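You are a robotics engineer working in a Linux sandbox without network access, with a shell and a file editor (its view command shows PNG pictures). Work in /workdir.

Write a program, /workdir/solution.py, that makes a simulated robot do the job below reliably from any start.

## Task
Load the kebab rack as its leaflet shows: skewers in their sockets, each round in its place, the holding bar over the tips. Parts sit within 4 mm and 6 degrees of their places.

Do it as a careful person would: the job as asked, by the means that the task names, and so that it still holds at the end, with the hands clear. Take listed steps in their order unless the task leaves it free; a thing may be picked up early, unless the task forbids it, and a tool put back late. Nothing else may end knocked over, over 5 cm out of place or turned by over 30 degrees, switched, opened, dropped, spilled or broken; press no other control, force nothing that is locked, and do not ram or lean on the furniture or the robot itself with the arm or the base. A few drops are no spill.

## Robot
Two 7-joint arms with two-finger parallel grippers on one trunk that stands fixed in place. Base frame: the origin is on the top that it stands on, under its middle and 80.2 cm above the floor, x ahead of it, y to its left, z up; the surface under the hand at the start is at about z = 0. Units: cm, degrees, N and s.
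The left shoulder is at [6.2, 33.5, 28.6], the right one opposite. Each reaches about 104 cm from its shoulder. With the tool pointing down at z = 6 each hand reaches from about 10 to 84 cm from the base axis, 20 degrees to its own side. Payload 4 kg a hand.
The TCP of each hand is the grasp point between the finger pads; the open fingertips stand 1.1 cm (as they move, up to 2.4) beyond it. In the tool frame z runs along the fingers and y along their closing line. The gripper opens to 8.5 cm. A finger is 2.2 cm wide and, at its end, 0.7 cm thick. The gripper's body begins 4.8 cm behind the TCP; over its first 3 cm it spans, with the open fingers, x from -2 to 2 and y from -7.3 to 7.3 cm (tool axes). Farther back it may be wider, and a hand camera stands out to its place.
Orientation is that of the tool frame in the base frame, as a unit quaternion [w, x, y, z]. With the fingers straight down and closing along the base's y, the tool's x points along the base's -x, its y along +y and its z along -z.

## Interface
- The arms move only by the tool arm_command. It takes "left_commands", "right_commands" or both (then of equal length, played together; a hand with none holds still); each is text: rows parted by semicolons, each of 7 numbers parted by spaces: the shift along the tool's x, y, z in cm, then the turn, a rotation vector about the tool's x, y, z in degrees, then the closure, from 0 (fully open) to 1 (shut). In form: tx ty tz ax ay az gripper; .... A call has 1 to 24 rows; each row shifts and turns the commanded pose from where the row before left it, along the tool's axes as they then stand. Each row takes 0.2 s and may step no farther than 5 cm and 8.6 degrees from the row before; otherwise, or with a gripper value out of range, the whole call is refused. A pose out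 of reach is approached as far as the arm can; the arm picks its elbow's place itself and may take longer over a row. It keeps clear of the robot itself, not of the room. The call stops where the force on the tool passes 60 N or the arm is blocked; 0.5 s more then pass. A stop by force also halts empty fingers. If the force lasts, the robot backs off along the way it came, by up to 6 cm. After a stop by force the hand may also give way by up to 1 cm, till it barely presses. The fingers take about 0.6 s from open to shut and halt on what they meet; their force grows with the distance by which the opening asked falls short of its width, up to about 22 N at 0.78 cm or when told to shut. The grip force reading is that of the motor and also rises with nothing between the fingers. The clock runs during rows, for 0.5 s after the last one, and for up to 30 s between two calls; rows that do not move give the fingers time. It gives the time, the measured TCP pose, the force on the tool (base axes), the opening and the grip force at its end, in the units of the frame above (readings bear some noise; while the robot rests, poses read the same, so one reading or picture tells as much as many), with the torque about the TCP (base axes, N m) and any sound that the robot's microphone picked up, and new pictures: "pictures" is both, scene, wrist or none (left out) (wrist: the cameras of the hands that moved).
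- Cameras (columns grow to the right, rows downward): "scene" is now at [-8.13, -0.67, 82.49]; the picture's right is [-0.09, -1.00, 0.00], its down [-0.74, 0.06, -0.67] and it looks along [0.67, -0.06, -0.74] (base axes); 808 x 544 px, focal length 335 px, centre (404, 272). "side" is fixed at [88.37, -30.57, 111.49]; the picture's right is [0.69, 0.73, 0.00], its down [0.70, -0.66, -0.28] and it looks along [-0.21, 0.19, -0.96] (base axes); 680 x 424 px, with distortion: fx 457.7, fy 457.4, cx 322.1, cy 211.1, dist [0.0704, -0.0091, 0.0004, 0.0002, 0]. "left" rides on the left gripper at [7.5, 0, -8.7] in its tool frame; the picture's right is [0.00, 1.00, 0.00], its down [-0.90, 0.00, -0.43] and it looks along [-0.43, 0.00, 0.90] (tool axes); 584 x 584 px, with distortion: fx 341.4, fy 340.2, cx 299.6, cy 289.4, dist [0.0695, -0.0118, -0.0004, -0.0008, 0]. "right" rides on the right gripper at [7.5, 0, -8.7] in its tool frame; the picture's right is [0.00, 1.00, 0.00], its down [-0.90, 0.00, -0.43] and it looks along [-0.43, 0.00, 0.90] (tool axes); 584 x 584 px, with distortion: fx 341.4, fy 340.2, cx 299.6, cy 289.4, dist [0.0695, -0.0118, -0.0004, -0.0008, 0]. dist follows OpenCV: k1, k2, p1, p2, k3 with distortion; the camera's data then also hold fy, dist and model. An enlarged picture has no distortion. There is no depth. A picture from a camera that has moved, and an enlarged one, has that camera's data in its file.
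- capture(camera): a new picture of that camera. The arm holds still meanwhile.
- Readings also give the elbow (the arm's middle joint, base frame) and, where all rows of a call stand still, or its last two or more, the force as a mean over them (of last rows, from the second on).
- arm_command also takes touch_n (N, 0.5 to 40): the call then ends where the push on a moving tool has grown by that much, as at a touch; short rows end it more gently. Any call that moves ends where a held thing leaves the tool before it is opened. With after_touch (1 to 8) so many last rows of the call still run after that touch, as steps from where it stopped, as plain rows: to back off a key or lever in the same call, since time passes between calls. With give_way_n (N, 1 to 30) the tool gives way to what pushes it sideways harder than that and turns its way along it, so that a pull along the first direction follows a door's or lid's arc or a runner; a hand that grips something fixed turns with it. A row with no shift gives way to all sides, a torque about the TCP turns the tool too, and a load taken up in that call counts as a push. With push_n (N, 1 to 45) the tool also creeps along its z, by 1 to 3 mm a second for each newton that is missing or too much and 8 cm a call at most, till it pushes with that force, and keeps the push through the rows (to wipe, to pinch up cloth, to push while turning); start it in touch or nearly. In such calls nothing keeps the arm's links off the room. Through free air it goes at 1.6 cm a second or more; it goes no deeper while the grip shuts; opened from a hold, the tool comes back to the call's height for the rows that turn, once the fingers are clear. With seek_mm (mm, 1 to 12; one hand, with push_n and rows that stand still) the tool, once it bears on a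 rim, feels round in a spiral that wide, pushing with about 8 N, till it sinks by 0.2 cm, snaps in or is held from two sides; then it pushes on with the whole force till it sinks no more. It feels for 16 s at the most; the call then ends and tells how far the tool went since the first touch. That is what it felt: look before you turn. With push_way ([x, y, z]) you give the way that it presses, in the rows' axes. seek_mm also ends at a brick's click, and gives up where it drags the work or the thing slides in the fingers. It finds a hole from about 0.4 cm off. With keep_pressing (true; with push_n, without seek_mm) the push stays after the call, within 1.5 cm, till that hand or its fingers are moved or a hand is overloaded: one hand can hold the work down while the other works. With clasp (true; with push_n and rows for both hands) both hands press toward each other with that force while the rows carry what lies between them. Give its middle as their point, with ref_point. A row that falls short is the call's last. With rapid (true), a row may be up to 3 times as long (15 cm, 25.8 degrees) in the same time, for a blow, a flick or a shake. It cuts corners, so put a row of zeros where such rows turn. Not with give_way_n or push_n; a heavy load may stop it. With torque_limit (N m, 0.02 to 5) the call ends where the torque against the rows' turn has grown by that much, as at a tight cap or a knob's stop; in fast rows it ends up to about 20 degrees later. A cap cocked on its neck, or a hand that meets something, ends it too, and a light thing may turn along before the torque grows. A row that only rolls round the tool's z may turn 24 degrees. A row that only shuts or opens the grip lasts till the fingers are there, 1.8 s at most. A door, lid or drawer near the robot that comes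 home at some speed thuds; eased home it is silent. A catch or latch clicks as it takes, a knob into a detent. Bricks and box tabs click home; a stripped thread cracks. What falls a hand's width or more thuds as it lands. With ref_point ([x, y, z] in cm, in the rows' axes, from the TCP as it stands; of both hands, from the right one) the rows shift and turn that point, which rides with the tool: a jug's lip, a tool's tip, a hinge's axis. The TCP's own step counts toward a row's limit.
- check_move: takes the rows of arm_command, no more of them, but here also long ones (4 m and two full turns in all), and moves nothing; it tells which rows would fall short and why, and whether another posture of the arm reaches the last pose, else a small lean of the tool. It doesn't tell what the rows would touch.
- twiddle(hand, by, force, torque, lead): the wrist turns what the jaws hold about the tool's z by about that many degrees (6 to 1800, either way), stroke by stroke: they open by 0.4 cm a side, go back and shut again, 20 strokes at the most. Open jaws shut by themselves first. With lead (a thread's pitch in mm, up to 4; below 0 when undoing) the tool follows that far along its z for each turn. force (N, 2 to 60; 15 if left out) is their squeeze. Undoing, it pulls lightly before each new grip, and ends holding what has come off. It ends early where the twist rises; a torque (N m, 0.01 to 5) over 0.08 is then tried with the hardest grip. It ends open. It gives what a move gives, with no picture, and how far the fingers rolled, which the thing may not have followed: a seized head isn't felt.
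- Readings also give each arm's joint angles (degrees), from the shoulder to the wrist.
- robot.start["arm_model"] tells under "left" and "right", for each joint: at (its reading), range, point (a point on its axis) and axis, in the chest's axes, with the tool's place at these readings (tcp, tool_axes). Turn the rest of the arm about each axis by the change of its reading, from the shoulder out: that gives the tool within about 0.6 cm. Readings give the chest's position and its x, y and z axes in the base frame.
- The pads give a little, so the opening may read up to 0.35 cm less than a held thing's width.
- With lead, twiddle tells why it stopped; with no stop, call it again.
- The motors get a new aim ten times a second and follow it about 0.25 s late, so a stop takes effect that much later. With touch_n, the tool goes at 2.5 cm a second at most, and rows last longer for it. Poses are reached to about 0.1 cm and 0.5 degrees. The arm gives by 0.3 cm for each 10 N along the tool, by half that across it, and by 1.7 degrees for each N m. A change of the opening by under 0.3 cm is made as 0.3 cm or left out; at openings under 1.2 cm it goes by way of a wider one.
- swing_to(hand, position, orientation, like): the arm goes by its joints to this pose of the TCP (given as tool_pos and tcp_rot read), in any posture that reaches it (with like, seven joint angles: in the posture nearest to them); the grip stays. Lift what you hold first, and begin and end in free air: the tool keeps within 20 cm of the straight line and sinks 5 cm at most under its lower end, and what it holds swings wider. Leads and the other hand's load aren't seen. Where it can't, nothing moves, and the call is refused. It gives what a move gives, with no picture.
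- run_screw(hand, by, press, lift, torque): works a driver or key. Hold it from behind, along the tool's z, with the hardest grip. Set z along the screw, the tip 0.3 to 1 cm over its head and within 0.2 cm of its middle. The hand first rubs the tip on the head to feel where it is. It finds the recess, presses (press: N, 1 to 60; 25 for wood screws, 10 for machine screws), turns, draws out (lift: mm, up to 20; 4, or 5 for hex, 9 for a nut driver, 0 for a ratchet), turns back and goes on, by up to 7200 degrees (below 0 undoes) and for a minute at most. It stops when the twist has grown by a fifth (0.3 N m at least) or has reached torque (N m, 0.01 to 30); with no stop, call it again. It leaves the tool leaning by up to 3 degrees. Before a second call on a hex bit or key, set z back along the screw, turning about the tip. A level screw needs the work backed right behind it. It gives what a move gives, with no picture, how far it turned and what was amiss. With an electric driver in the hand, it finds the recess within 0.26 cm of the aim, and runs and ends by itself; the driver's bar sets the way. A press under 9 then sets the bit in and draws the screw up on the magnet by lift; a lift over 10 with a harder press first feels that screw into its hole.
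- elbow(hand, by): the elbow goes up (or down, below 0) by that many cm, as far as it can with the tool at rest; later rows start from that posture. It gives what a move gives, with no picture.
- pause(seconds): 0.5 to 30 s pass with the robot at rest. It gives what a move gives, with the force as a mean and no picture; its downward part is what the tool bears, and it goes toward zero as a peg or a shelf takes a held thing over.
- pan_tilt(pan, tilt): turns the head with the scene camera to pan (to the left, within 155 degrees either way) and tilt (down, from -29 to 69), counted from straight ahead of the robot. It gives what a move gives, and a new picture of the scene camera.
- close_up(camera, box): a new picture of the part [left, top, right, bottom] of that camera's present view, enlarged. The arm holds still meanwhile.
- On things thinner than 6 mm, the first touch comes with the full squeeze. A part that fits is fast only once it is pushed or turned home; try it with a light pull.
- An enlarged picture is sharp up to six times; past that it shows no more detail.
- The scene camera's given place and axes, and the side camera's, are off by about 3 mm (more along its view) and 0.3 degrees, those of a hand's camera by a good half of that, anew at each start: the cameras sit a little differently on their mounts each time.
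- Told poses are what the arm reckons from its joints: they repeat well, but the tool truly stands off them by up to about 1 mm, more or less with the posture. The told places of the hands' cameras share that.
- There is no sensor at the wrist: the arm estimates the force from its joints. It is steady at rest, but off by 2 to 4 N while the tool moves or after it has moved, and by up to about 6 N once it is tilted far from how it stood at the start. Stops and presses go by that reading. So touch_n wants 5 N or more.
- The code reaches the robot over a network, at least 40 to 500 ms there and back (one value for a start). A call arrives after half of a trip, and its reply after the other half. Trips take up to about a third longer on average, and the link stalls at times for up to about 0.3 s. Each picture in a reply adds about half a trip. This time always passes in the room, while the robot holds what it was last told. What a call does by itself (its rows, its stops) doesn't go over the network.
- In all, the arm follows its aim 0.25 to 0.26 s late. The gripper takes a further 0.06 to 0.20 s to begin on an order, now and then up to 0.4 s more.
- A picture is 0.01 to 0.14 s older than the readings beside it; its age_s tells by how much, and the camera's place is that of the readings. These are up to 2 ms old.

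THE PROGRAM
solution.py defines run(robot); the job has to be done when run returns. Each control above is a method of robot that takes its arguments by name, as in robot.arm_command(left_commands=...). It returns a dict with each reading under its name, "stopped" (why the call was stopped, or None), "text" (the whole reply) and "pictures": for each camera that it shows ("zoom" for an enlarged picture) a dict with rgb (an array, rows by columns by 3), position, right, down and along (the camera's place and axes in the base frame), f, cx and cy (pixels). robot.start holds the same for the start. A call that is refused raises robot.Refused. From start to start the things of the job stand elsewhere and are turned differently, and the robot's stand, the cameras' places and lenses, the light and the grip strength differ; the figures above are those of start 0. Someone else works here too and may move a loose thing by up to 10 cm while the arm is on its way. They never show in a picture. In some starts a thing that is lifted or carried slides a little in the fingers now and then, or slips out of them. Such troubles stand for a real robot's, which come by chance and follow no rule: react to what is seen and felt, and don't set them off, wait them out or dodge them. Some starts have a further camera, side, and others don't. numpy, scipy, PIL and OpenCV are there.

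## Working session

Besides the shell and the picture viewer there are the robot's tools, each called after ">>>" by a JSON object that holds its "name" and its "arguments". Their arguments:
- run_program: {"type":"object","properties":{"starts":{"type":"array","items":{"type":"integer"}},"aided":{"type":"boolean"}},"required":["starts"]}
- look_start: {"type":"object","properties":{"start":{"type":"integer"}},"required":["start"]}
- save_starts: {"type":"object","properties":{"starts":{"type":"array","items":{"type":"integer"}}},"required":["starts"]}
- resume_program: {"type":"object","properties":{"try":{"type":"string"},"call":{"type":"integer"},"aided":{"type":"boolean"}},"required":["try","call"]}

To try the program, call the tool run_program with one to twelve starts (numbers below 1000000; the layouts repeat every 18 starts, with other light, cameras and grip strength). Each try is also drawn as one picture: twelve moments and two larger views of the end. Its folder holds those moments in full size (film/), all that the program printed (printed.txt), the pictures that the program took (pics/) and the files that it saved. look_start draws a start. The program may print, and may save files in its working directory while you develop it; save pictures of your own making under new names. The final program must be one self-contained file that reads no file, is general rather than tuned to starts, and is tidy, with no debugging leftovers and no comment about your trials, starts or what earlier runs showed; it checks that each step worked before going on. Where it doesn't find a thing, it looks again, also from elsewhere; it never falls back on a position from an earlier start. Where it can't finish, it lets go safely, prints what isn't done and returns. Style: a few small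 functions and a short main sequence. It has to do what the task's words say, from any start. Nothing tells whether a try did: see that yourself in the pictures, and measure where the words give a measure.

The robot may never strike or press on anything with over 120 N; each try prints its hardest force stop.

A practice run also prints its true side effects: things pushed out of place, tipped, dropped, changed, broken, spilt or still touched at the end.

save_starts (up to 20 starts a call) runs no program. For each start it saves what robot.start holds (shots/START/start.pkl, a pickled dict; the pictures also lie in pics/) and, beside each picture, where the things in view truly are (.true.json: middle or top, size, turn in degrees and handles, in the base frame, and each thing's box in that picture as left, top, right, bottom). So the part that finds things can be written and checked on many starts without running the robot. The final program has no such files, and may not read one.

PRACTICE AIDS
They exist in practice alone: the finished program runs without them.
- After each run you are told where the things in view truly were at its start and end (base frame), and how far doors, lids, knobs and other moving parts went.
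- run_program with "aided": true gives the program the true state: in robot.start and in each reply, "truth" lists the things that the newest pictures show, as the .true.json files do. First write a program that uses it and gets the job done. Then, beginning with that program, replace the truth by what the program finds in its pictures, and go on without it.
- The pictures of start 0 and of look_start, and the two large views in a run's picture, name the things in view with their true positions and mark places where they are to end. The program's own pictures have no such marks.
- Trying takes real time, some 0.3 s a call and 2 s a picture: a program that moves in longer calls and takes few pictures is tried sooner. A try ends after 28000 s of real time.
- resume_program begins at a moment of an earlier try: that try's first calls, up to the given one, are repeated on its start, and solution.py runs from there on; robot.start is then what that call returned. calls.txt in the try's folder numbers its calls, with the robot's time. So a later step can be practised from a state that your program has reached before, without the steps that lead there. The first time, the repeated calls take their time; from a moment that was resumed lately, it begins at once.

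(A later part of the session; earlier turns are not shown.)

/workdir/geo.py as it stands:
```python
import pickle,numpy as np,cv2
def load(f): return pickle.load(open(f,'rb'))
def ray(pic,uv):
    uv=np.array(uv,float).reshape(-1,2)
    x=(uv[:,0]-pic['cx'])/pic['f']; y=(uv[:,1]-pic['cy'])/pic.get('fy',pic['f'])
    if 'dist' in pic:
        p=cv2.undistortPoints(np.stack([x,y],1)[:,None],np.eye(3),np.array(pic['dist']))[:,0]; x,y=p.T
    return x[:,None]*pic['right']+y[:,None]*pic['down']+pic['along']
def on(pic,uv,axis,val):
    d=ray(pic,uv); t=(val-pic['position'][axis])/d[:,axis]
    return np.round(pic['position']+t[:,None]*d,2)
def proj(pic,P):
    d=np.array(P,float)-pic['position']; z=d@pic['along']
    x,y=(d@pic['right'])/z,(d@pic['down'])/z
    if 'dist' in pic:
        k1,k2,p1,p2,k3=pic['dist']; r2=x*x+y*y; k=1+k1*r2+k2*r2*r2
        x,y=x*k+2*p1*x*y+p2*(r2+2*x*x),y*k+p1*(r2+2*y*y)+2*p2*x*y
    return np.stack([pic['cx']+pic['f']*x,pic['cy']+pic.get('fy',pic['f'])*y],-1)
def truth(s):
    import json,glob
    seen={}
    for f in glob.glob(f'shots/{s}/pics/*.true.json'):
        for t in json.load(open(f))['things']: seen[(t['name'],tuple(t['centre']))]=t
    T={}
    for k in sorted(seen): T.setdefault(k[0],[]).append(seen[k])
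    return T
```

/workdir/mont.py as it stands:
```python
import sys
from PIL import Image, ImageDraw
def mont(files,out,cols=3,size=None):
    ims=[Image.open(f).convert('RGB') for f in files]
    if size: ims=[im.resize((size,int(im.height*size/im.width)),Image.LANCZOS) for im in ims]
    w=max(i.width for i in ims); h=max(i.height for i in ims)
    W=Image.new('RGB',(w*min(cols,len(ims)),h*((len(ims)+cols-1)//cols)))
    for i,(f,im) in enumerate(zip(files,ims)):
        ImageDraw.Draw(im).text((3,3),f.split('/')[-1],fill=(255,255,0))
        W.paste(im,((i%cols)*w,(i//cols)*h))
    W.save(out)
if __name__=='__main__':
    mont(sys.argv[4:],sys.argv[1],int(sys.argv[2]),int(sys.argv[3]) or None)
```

View /workdir/v/a.png

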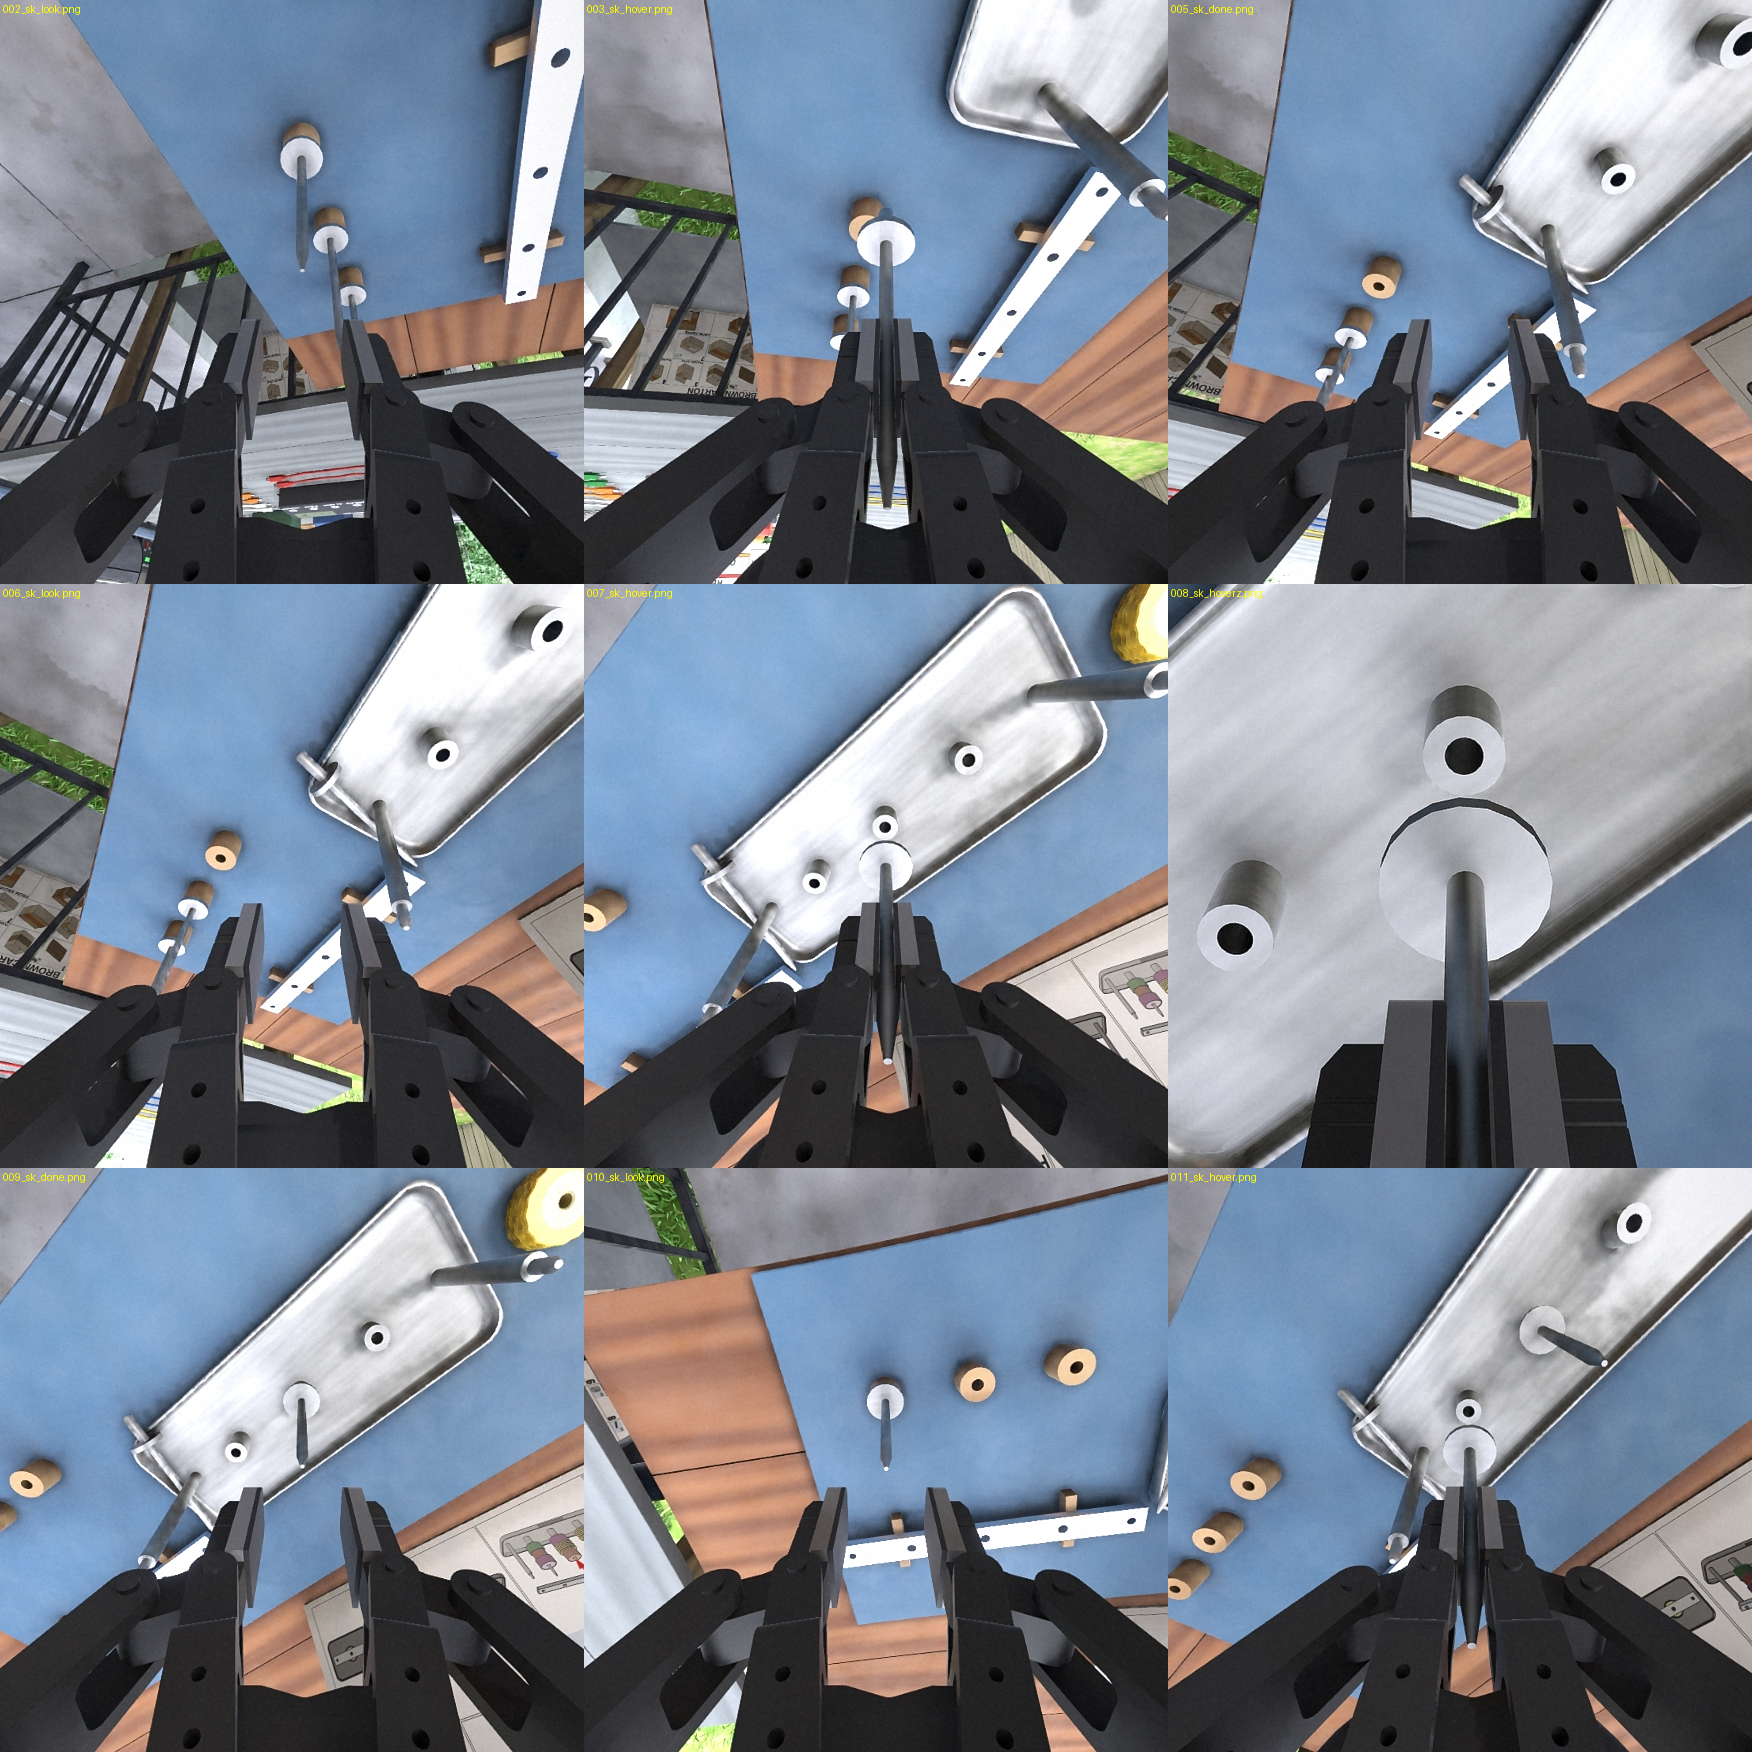

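View /workdir/v/b.png

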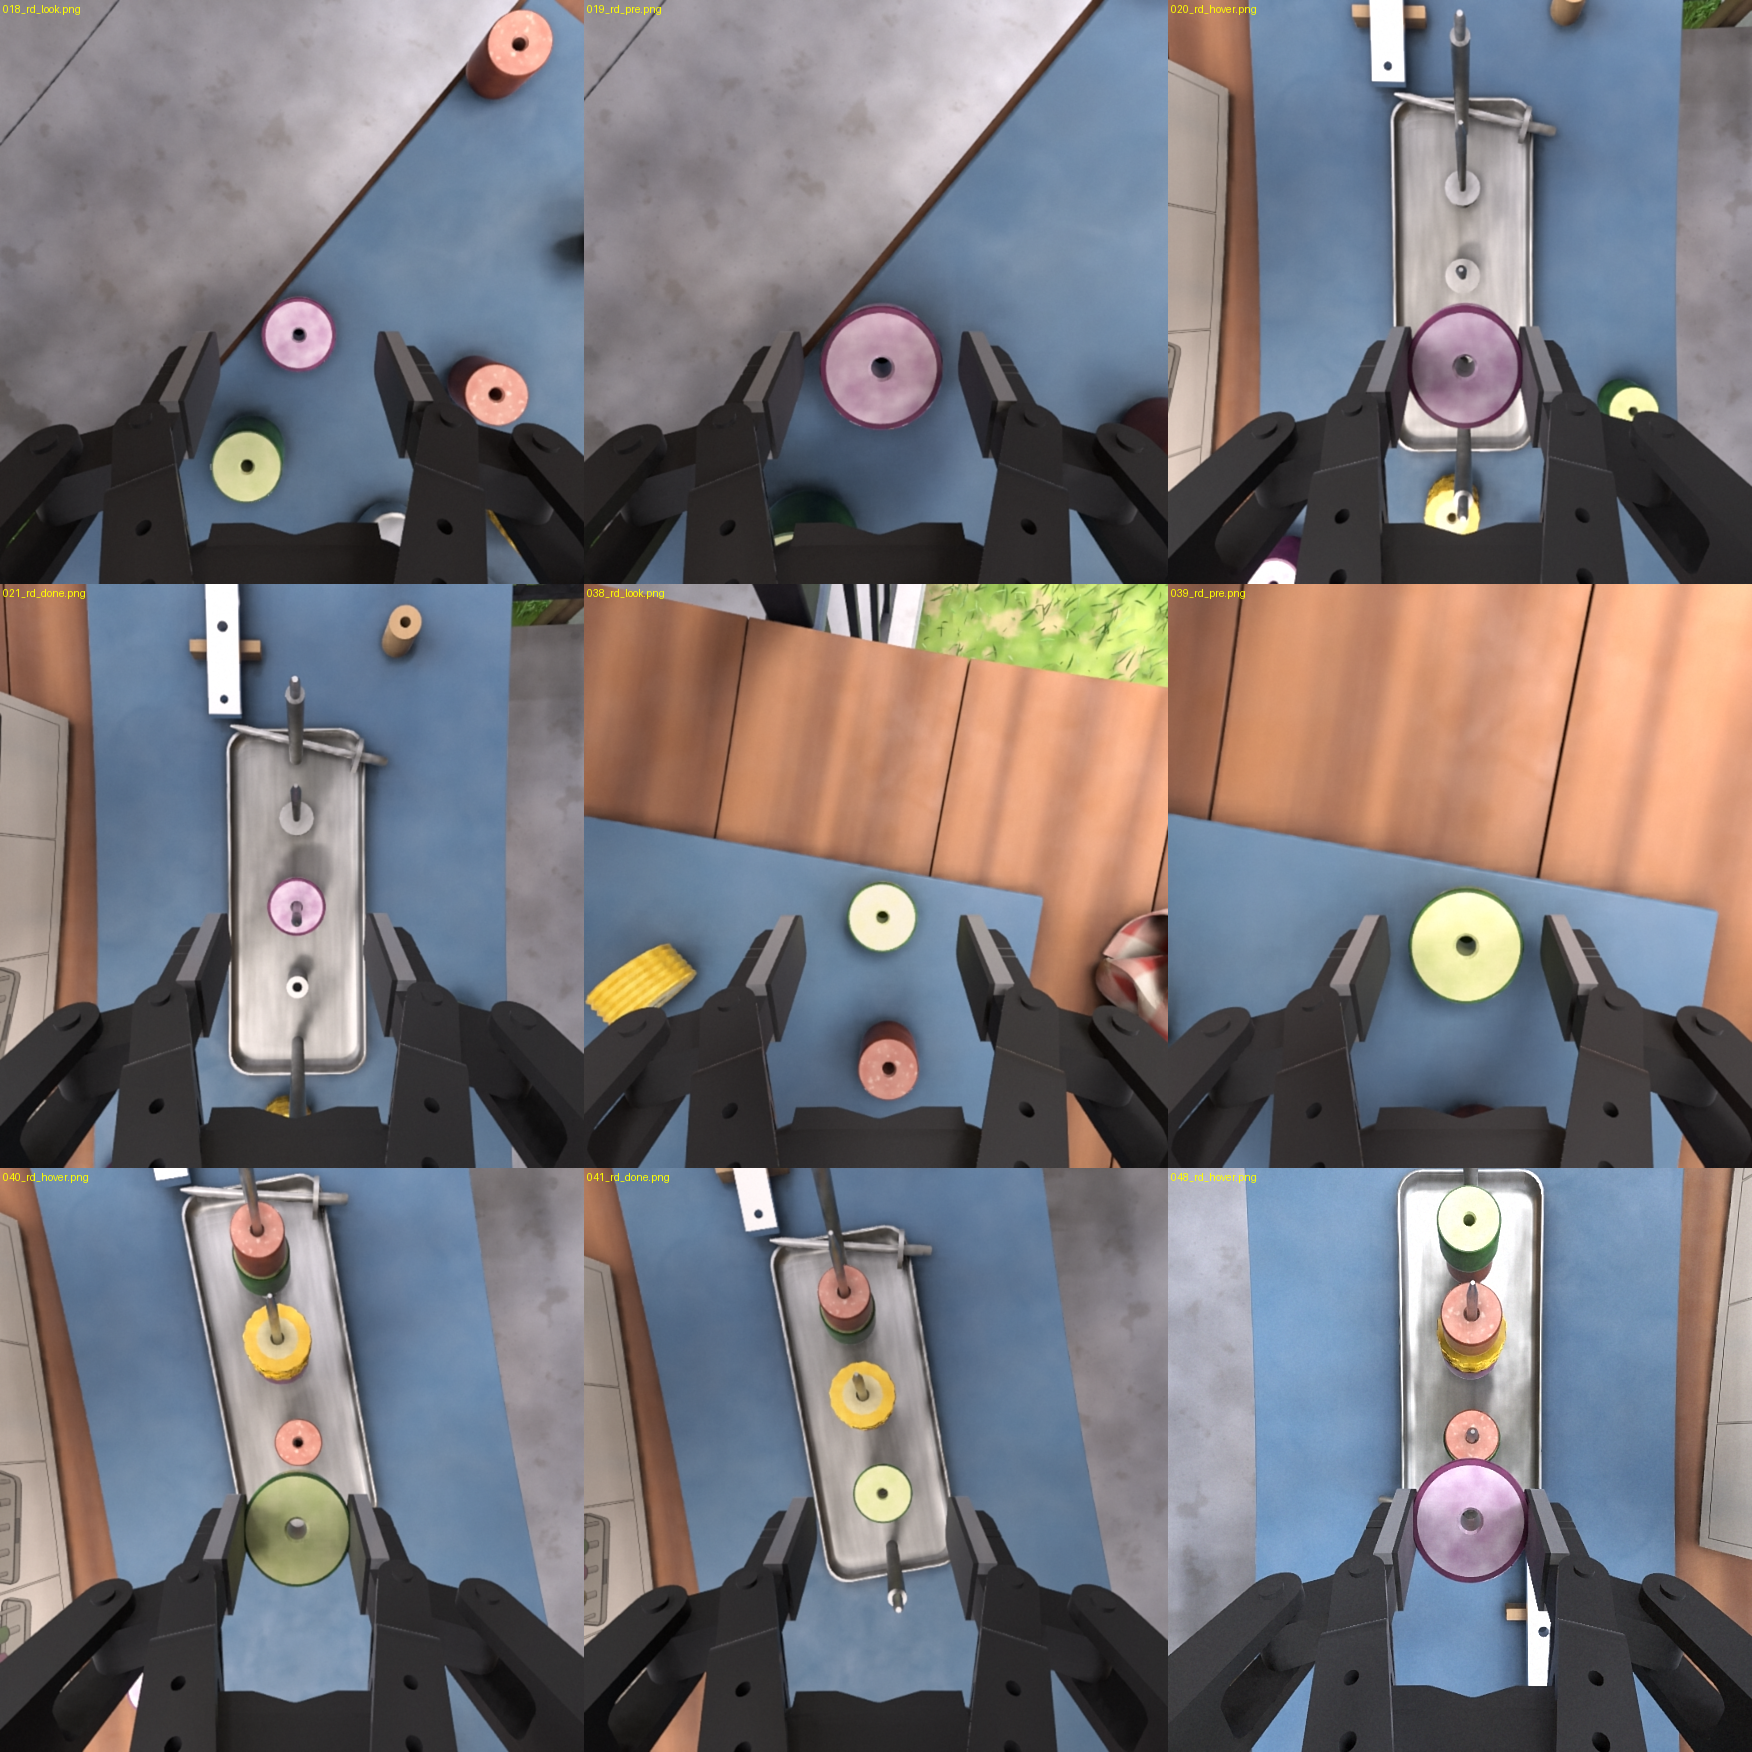

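```bash
cd /workdir && cat > t1.py <<'EOF'
import pickle,glob,cv2,numpy as np
from geo import *
def L(f):
    p=load(f); 
    if p['rgb'].ndim<3: p['rgb']=cv2.imdecode(p['rgb'],1)
    return p
tiles=[]
for f in sorted(glob.glob('runs/011_start14/*rd_pre.pkl'))[1:]:
    p=L(f)
    t=min([t for t in p['truth'] if 'round' in t['name']],key=lambda t:np.linalg.norm(np.array(t['centre'])-p['pose'][:3,3]))
    g=np.linspace(-2.6,2.6,417); X,Y=np.meshgrid(g,g)
    P=np.stack([X+t['centre'][0],Y+t['centre'][1],0*X+3.4],-1)
    uv=proj(p,P).astype(np.float32)
    im=cv2.remap(p['rgb'],uv[...,0],uv[...,1],cv2.INTER_CUBIC)
    tiles.append(im[:,:,::-1]); print(f,t['name'],t['size'])
cv2.imwrite('v/a.png',np.vstack([np.hstack(tiles[:4]),np.hstack(tiles[4:8])]))
EOF
python t1.py; ls runs/004_start14 runs/008_start14 runs/007_start4 runs/009_start14 | tr '\n' ' '; python - <<'EOF'
import pickle
p=pickle.load(open('/workdir/runs/011_start14/002_sk_look.pkl','rb'))
print({k:v for k,v in p.items() if k not in('rgb','truth')}); print(p['truth'][:3])
EOF
```

```text
runs/011_start14/019_rd_pre.pkl onion round [4.4, 4.2, 2.4]
runs/011_start14/023_rd_pre.pkl zucchini round [4.2, 4.0, 2.4]
runs/011_start14/027_rd_pre.pkl sausage round [3.6, 3.4, 2.4]
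runs/011_start14/031_rd_pre.pkl corn round [4.6, 4.4, 2.4]
runs/011_start14/035_rd_pre.pkl sausage round [3.6, 3.4, 2.4]
runs/011_start14/039_rd_pre.pkl zucchini round [4.2, 4.0, 2.4]
runs/011_start14/043_rd_pre.pkl sausage round [3.6, 3.4, 2.4]
runs/011_start14/047_rd_pre.pkl onion round [4.4, 4.2, 2.4]
runs/004_start14: bar0.pkl bar0.png bar1.pkl bar1.png bar2.pkl bar2.png calls.txt film film.png hand.pkl hand.png hand2.pkl hand2.png pics printed.txt rack0.pkl rack0.png rack1.pkl rack1.png rack2.pkl rack2.png rack3.pkl rack3.png rack4.pkl rack4.png rack5.pkl rack5.png rd0.pkl rd0.png rd1.pkl rd1.png rd2.pkl rd2.png sk0.pkl sk0.png sk1.pkl sk1.png sk2.pkl sk2.png sk3.pkl sk3.png solution.py  runs/007_start4: calls.txt film film.png g0.pkl g0.png g1.pkl g1.png g2.pkl g2.png g3.pkl g3.png g4.pkl g4.png pics printed.txt solution.py  runs/008_start14: calls.txt film film.png front.pkl front.png held0.pkl held0.png held1.pkl held1.png held2.pkl held2.png held3.pkl held3.png l0.pkl l0.png l1.pkl l1.png l2.pkl l2.png l3.pkl l3.png pics pre.pkl pre.png printed.txt solution.py  runs/009_start14: calls.txt film film.png pics printed.txt solution.py {'position': array([64.05,  6.36, 25.79]), 'right': array([-0.9413,  0.3376,  0.0018]), 'down': array([0.2382, 0.6607, 0.7117]), 'along': array([ 0.2391,  0.6704, -0.7024]), 'f': 341.4, 'cx': 299.6, 'cy': 289.4, 'fy': 340.2, 'dist': array([ 0.0695, -0.0118, -0.0004, -0.0008,  0.    ]), 'model': 'radial', 'age_s': 0.027, 'pose': array([[-3.16337812e-01, -9.41476509e-01,  1.16414652e-01,
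         6.74600000e+01],
       [-8.85215197e-01,  3.37074616e-01,  3.20585025e-01,
         1.57800000e+01],
       [-3.41063694e-01, -1.63885384e-03, -9.40038760e-01,
         2.02400000e+01],
       [ 0.00000000e+00,  0.00000000e+00,  0.00000000e+00,
         1.00000000e+00]]), 'opening': 3.07, 'hand': 'left'}
[{'name': 'steel skewer', 'centre': [67.5, 16.0, 7.8], 'size': [2.8, 2.8, 13.6], 'yaw': 90.0, 'tilt': 0, 'foot_top_z': [1.0, 14.6]}, {'name': 'steel skewer', 'centre': [67.5, 23.0, 7.8], 'size': [2.8, 2.8, 13.6], 'yaw': 90.0, 'tilt': 0, 'foot_top_z': [1.0, 14.6]}, {'name': 'steel skewer', 'centre': [67.5, 30.0, 7.8], 'size': [2.8, 2.8, 13.6], 'yaw': 90.0, 'tilt': 0, 'foot_top_z': [1.0, 14.6]}]
```

View /workdir/v/a.png

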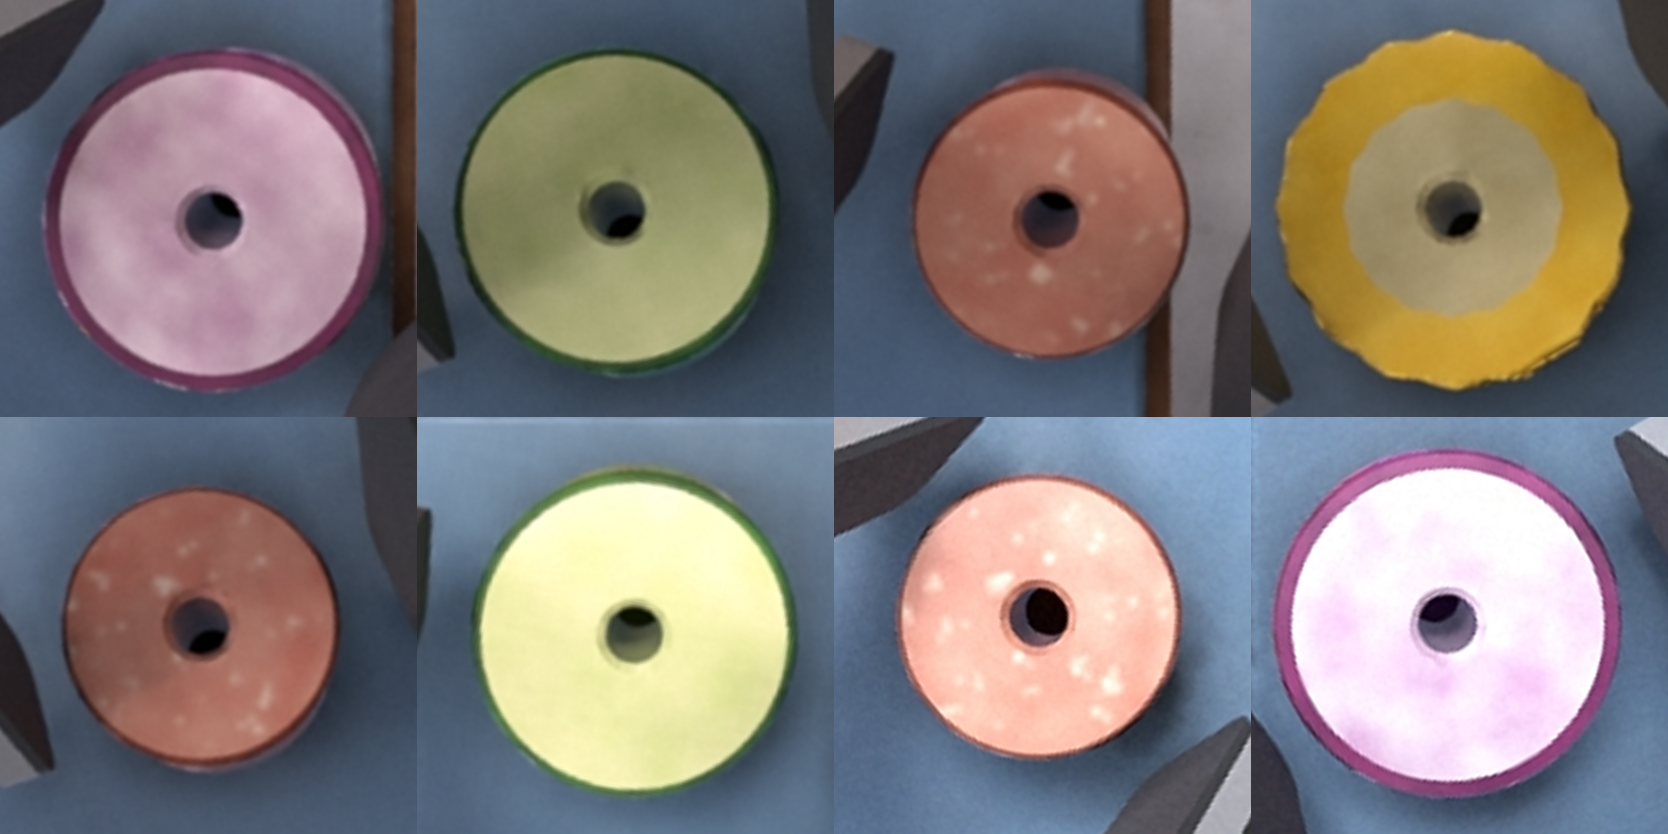

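```bash
cd /workdir && cat > t1.py <<'EOF'
import pickle,glob,cv2,numpy as np
from geo import *
def L(f):
    p=load(f); 
    if p['rgb'].ndim<3: p['rgb']=cv2.imdecode(p['rgb'],1)
    return p
tiles=[]
for f,z in (('runs/011_start14/021_rd_done.pkl',2.4),('runs/011_start14/009_sk_done.pkl',2.4),('runs/011_start14/001_scene.pkl',2.4)):
    p=L(f)
    X,Y=np.meshgrid(np.arange(-8,8,1/36),np.arange(-17,17,1/36),indexing='ij')
    P=np.stack([X+58.5,Y-7,0*X+z],-1)
    uv=proj(p,P).astype(np.float32)
    im=cv2.remap(p['rgb'],uv[...,0],uv[...,1],cv2.INTER_CUBIC)[:,:,::-1].copy()
    for x in (-6,6):
        for y in range(-15,16,3): cv2.circle(im,(int((y+17)*36),int((x+8)*36)),2,(0,0,255),-1)
    for y in (-15,15):
        for x in range(-6,7,2): cv2.circle(im,(int((y+17)*36),int((x+8)*36)),2,(0,0,255),-1)
    tiles.append(im)
cv2.imwrite('v/a.png',np.vstack(tiles))
EOF
python t1.py; python mont.py v/b.png 3 584 runs/004_start14/{rack0,rack2,rack3,rack5,bar0,bar2}.png
```

```text
(no output)
```

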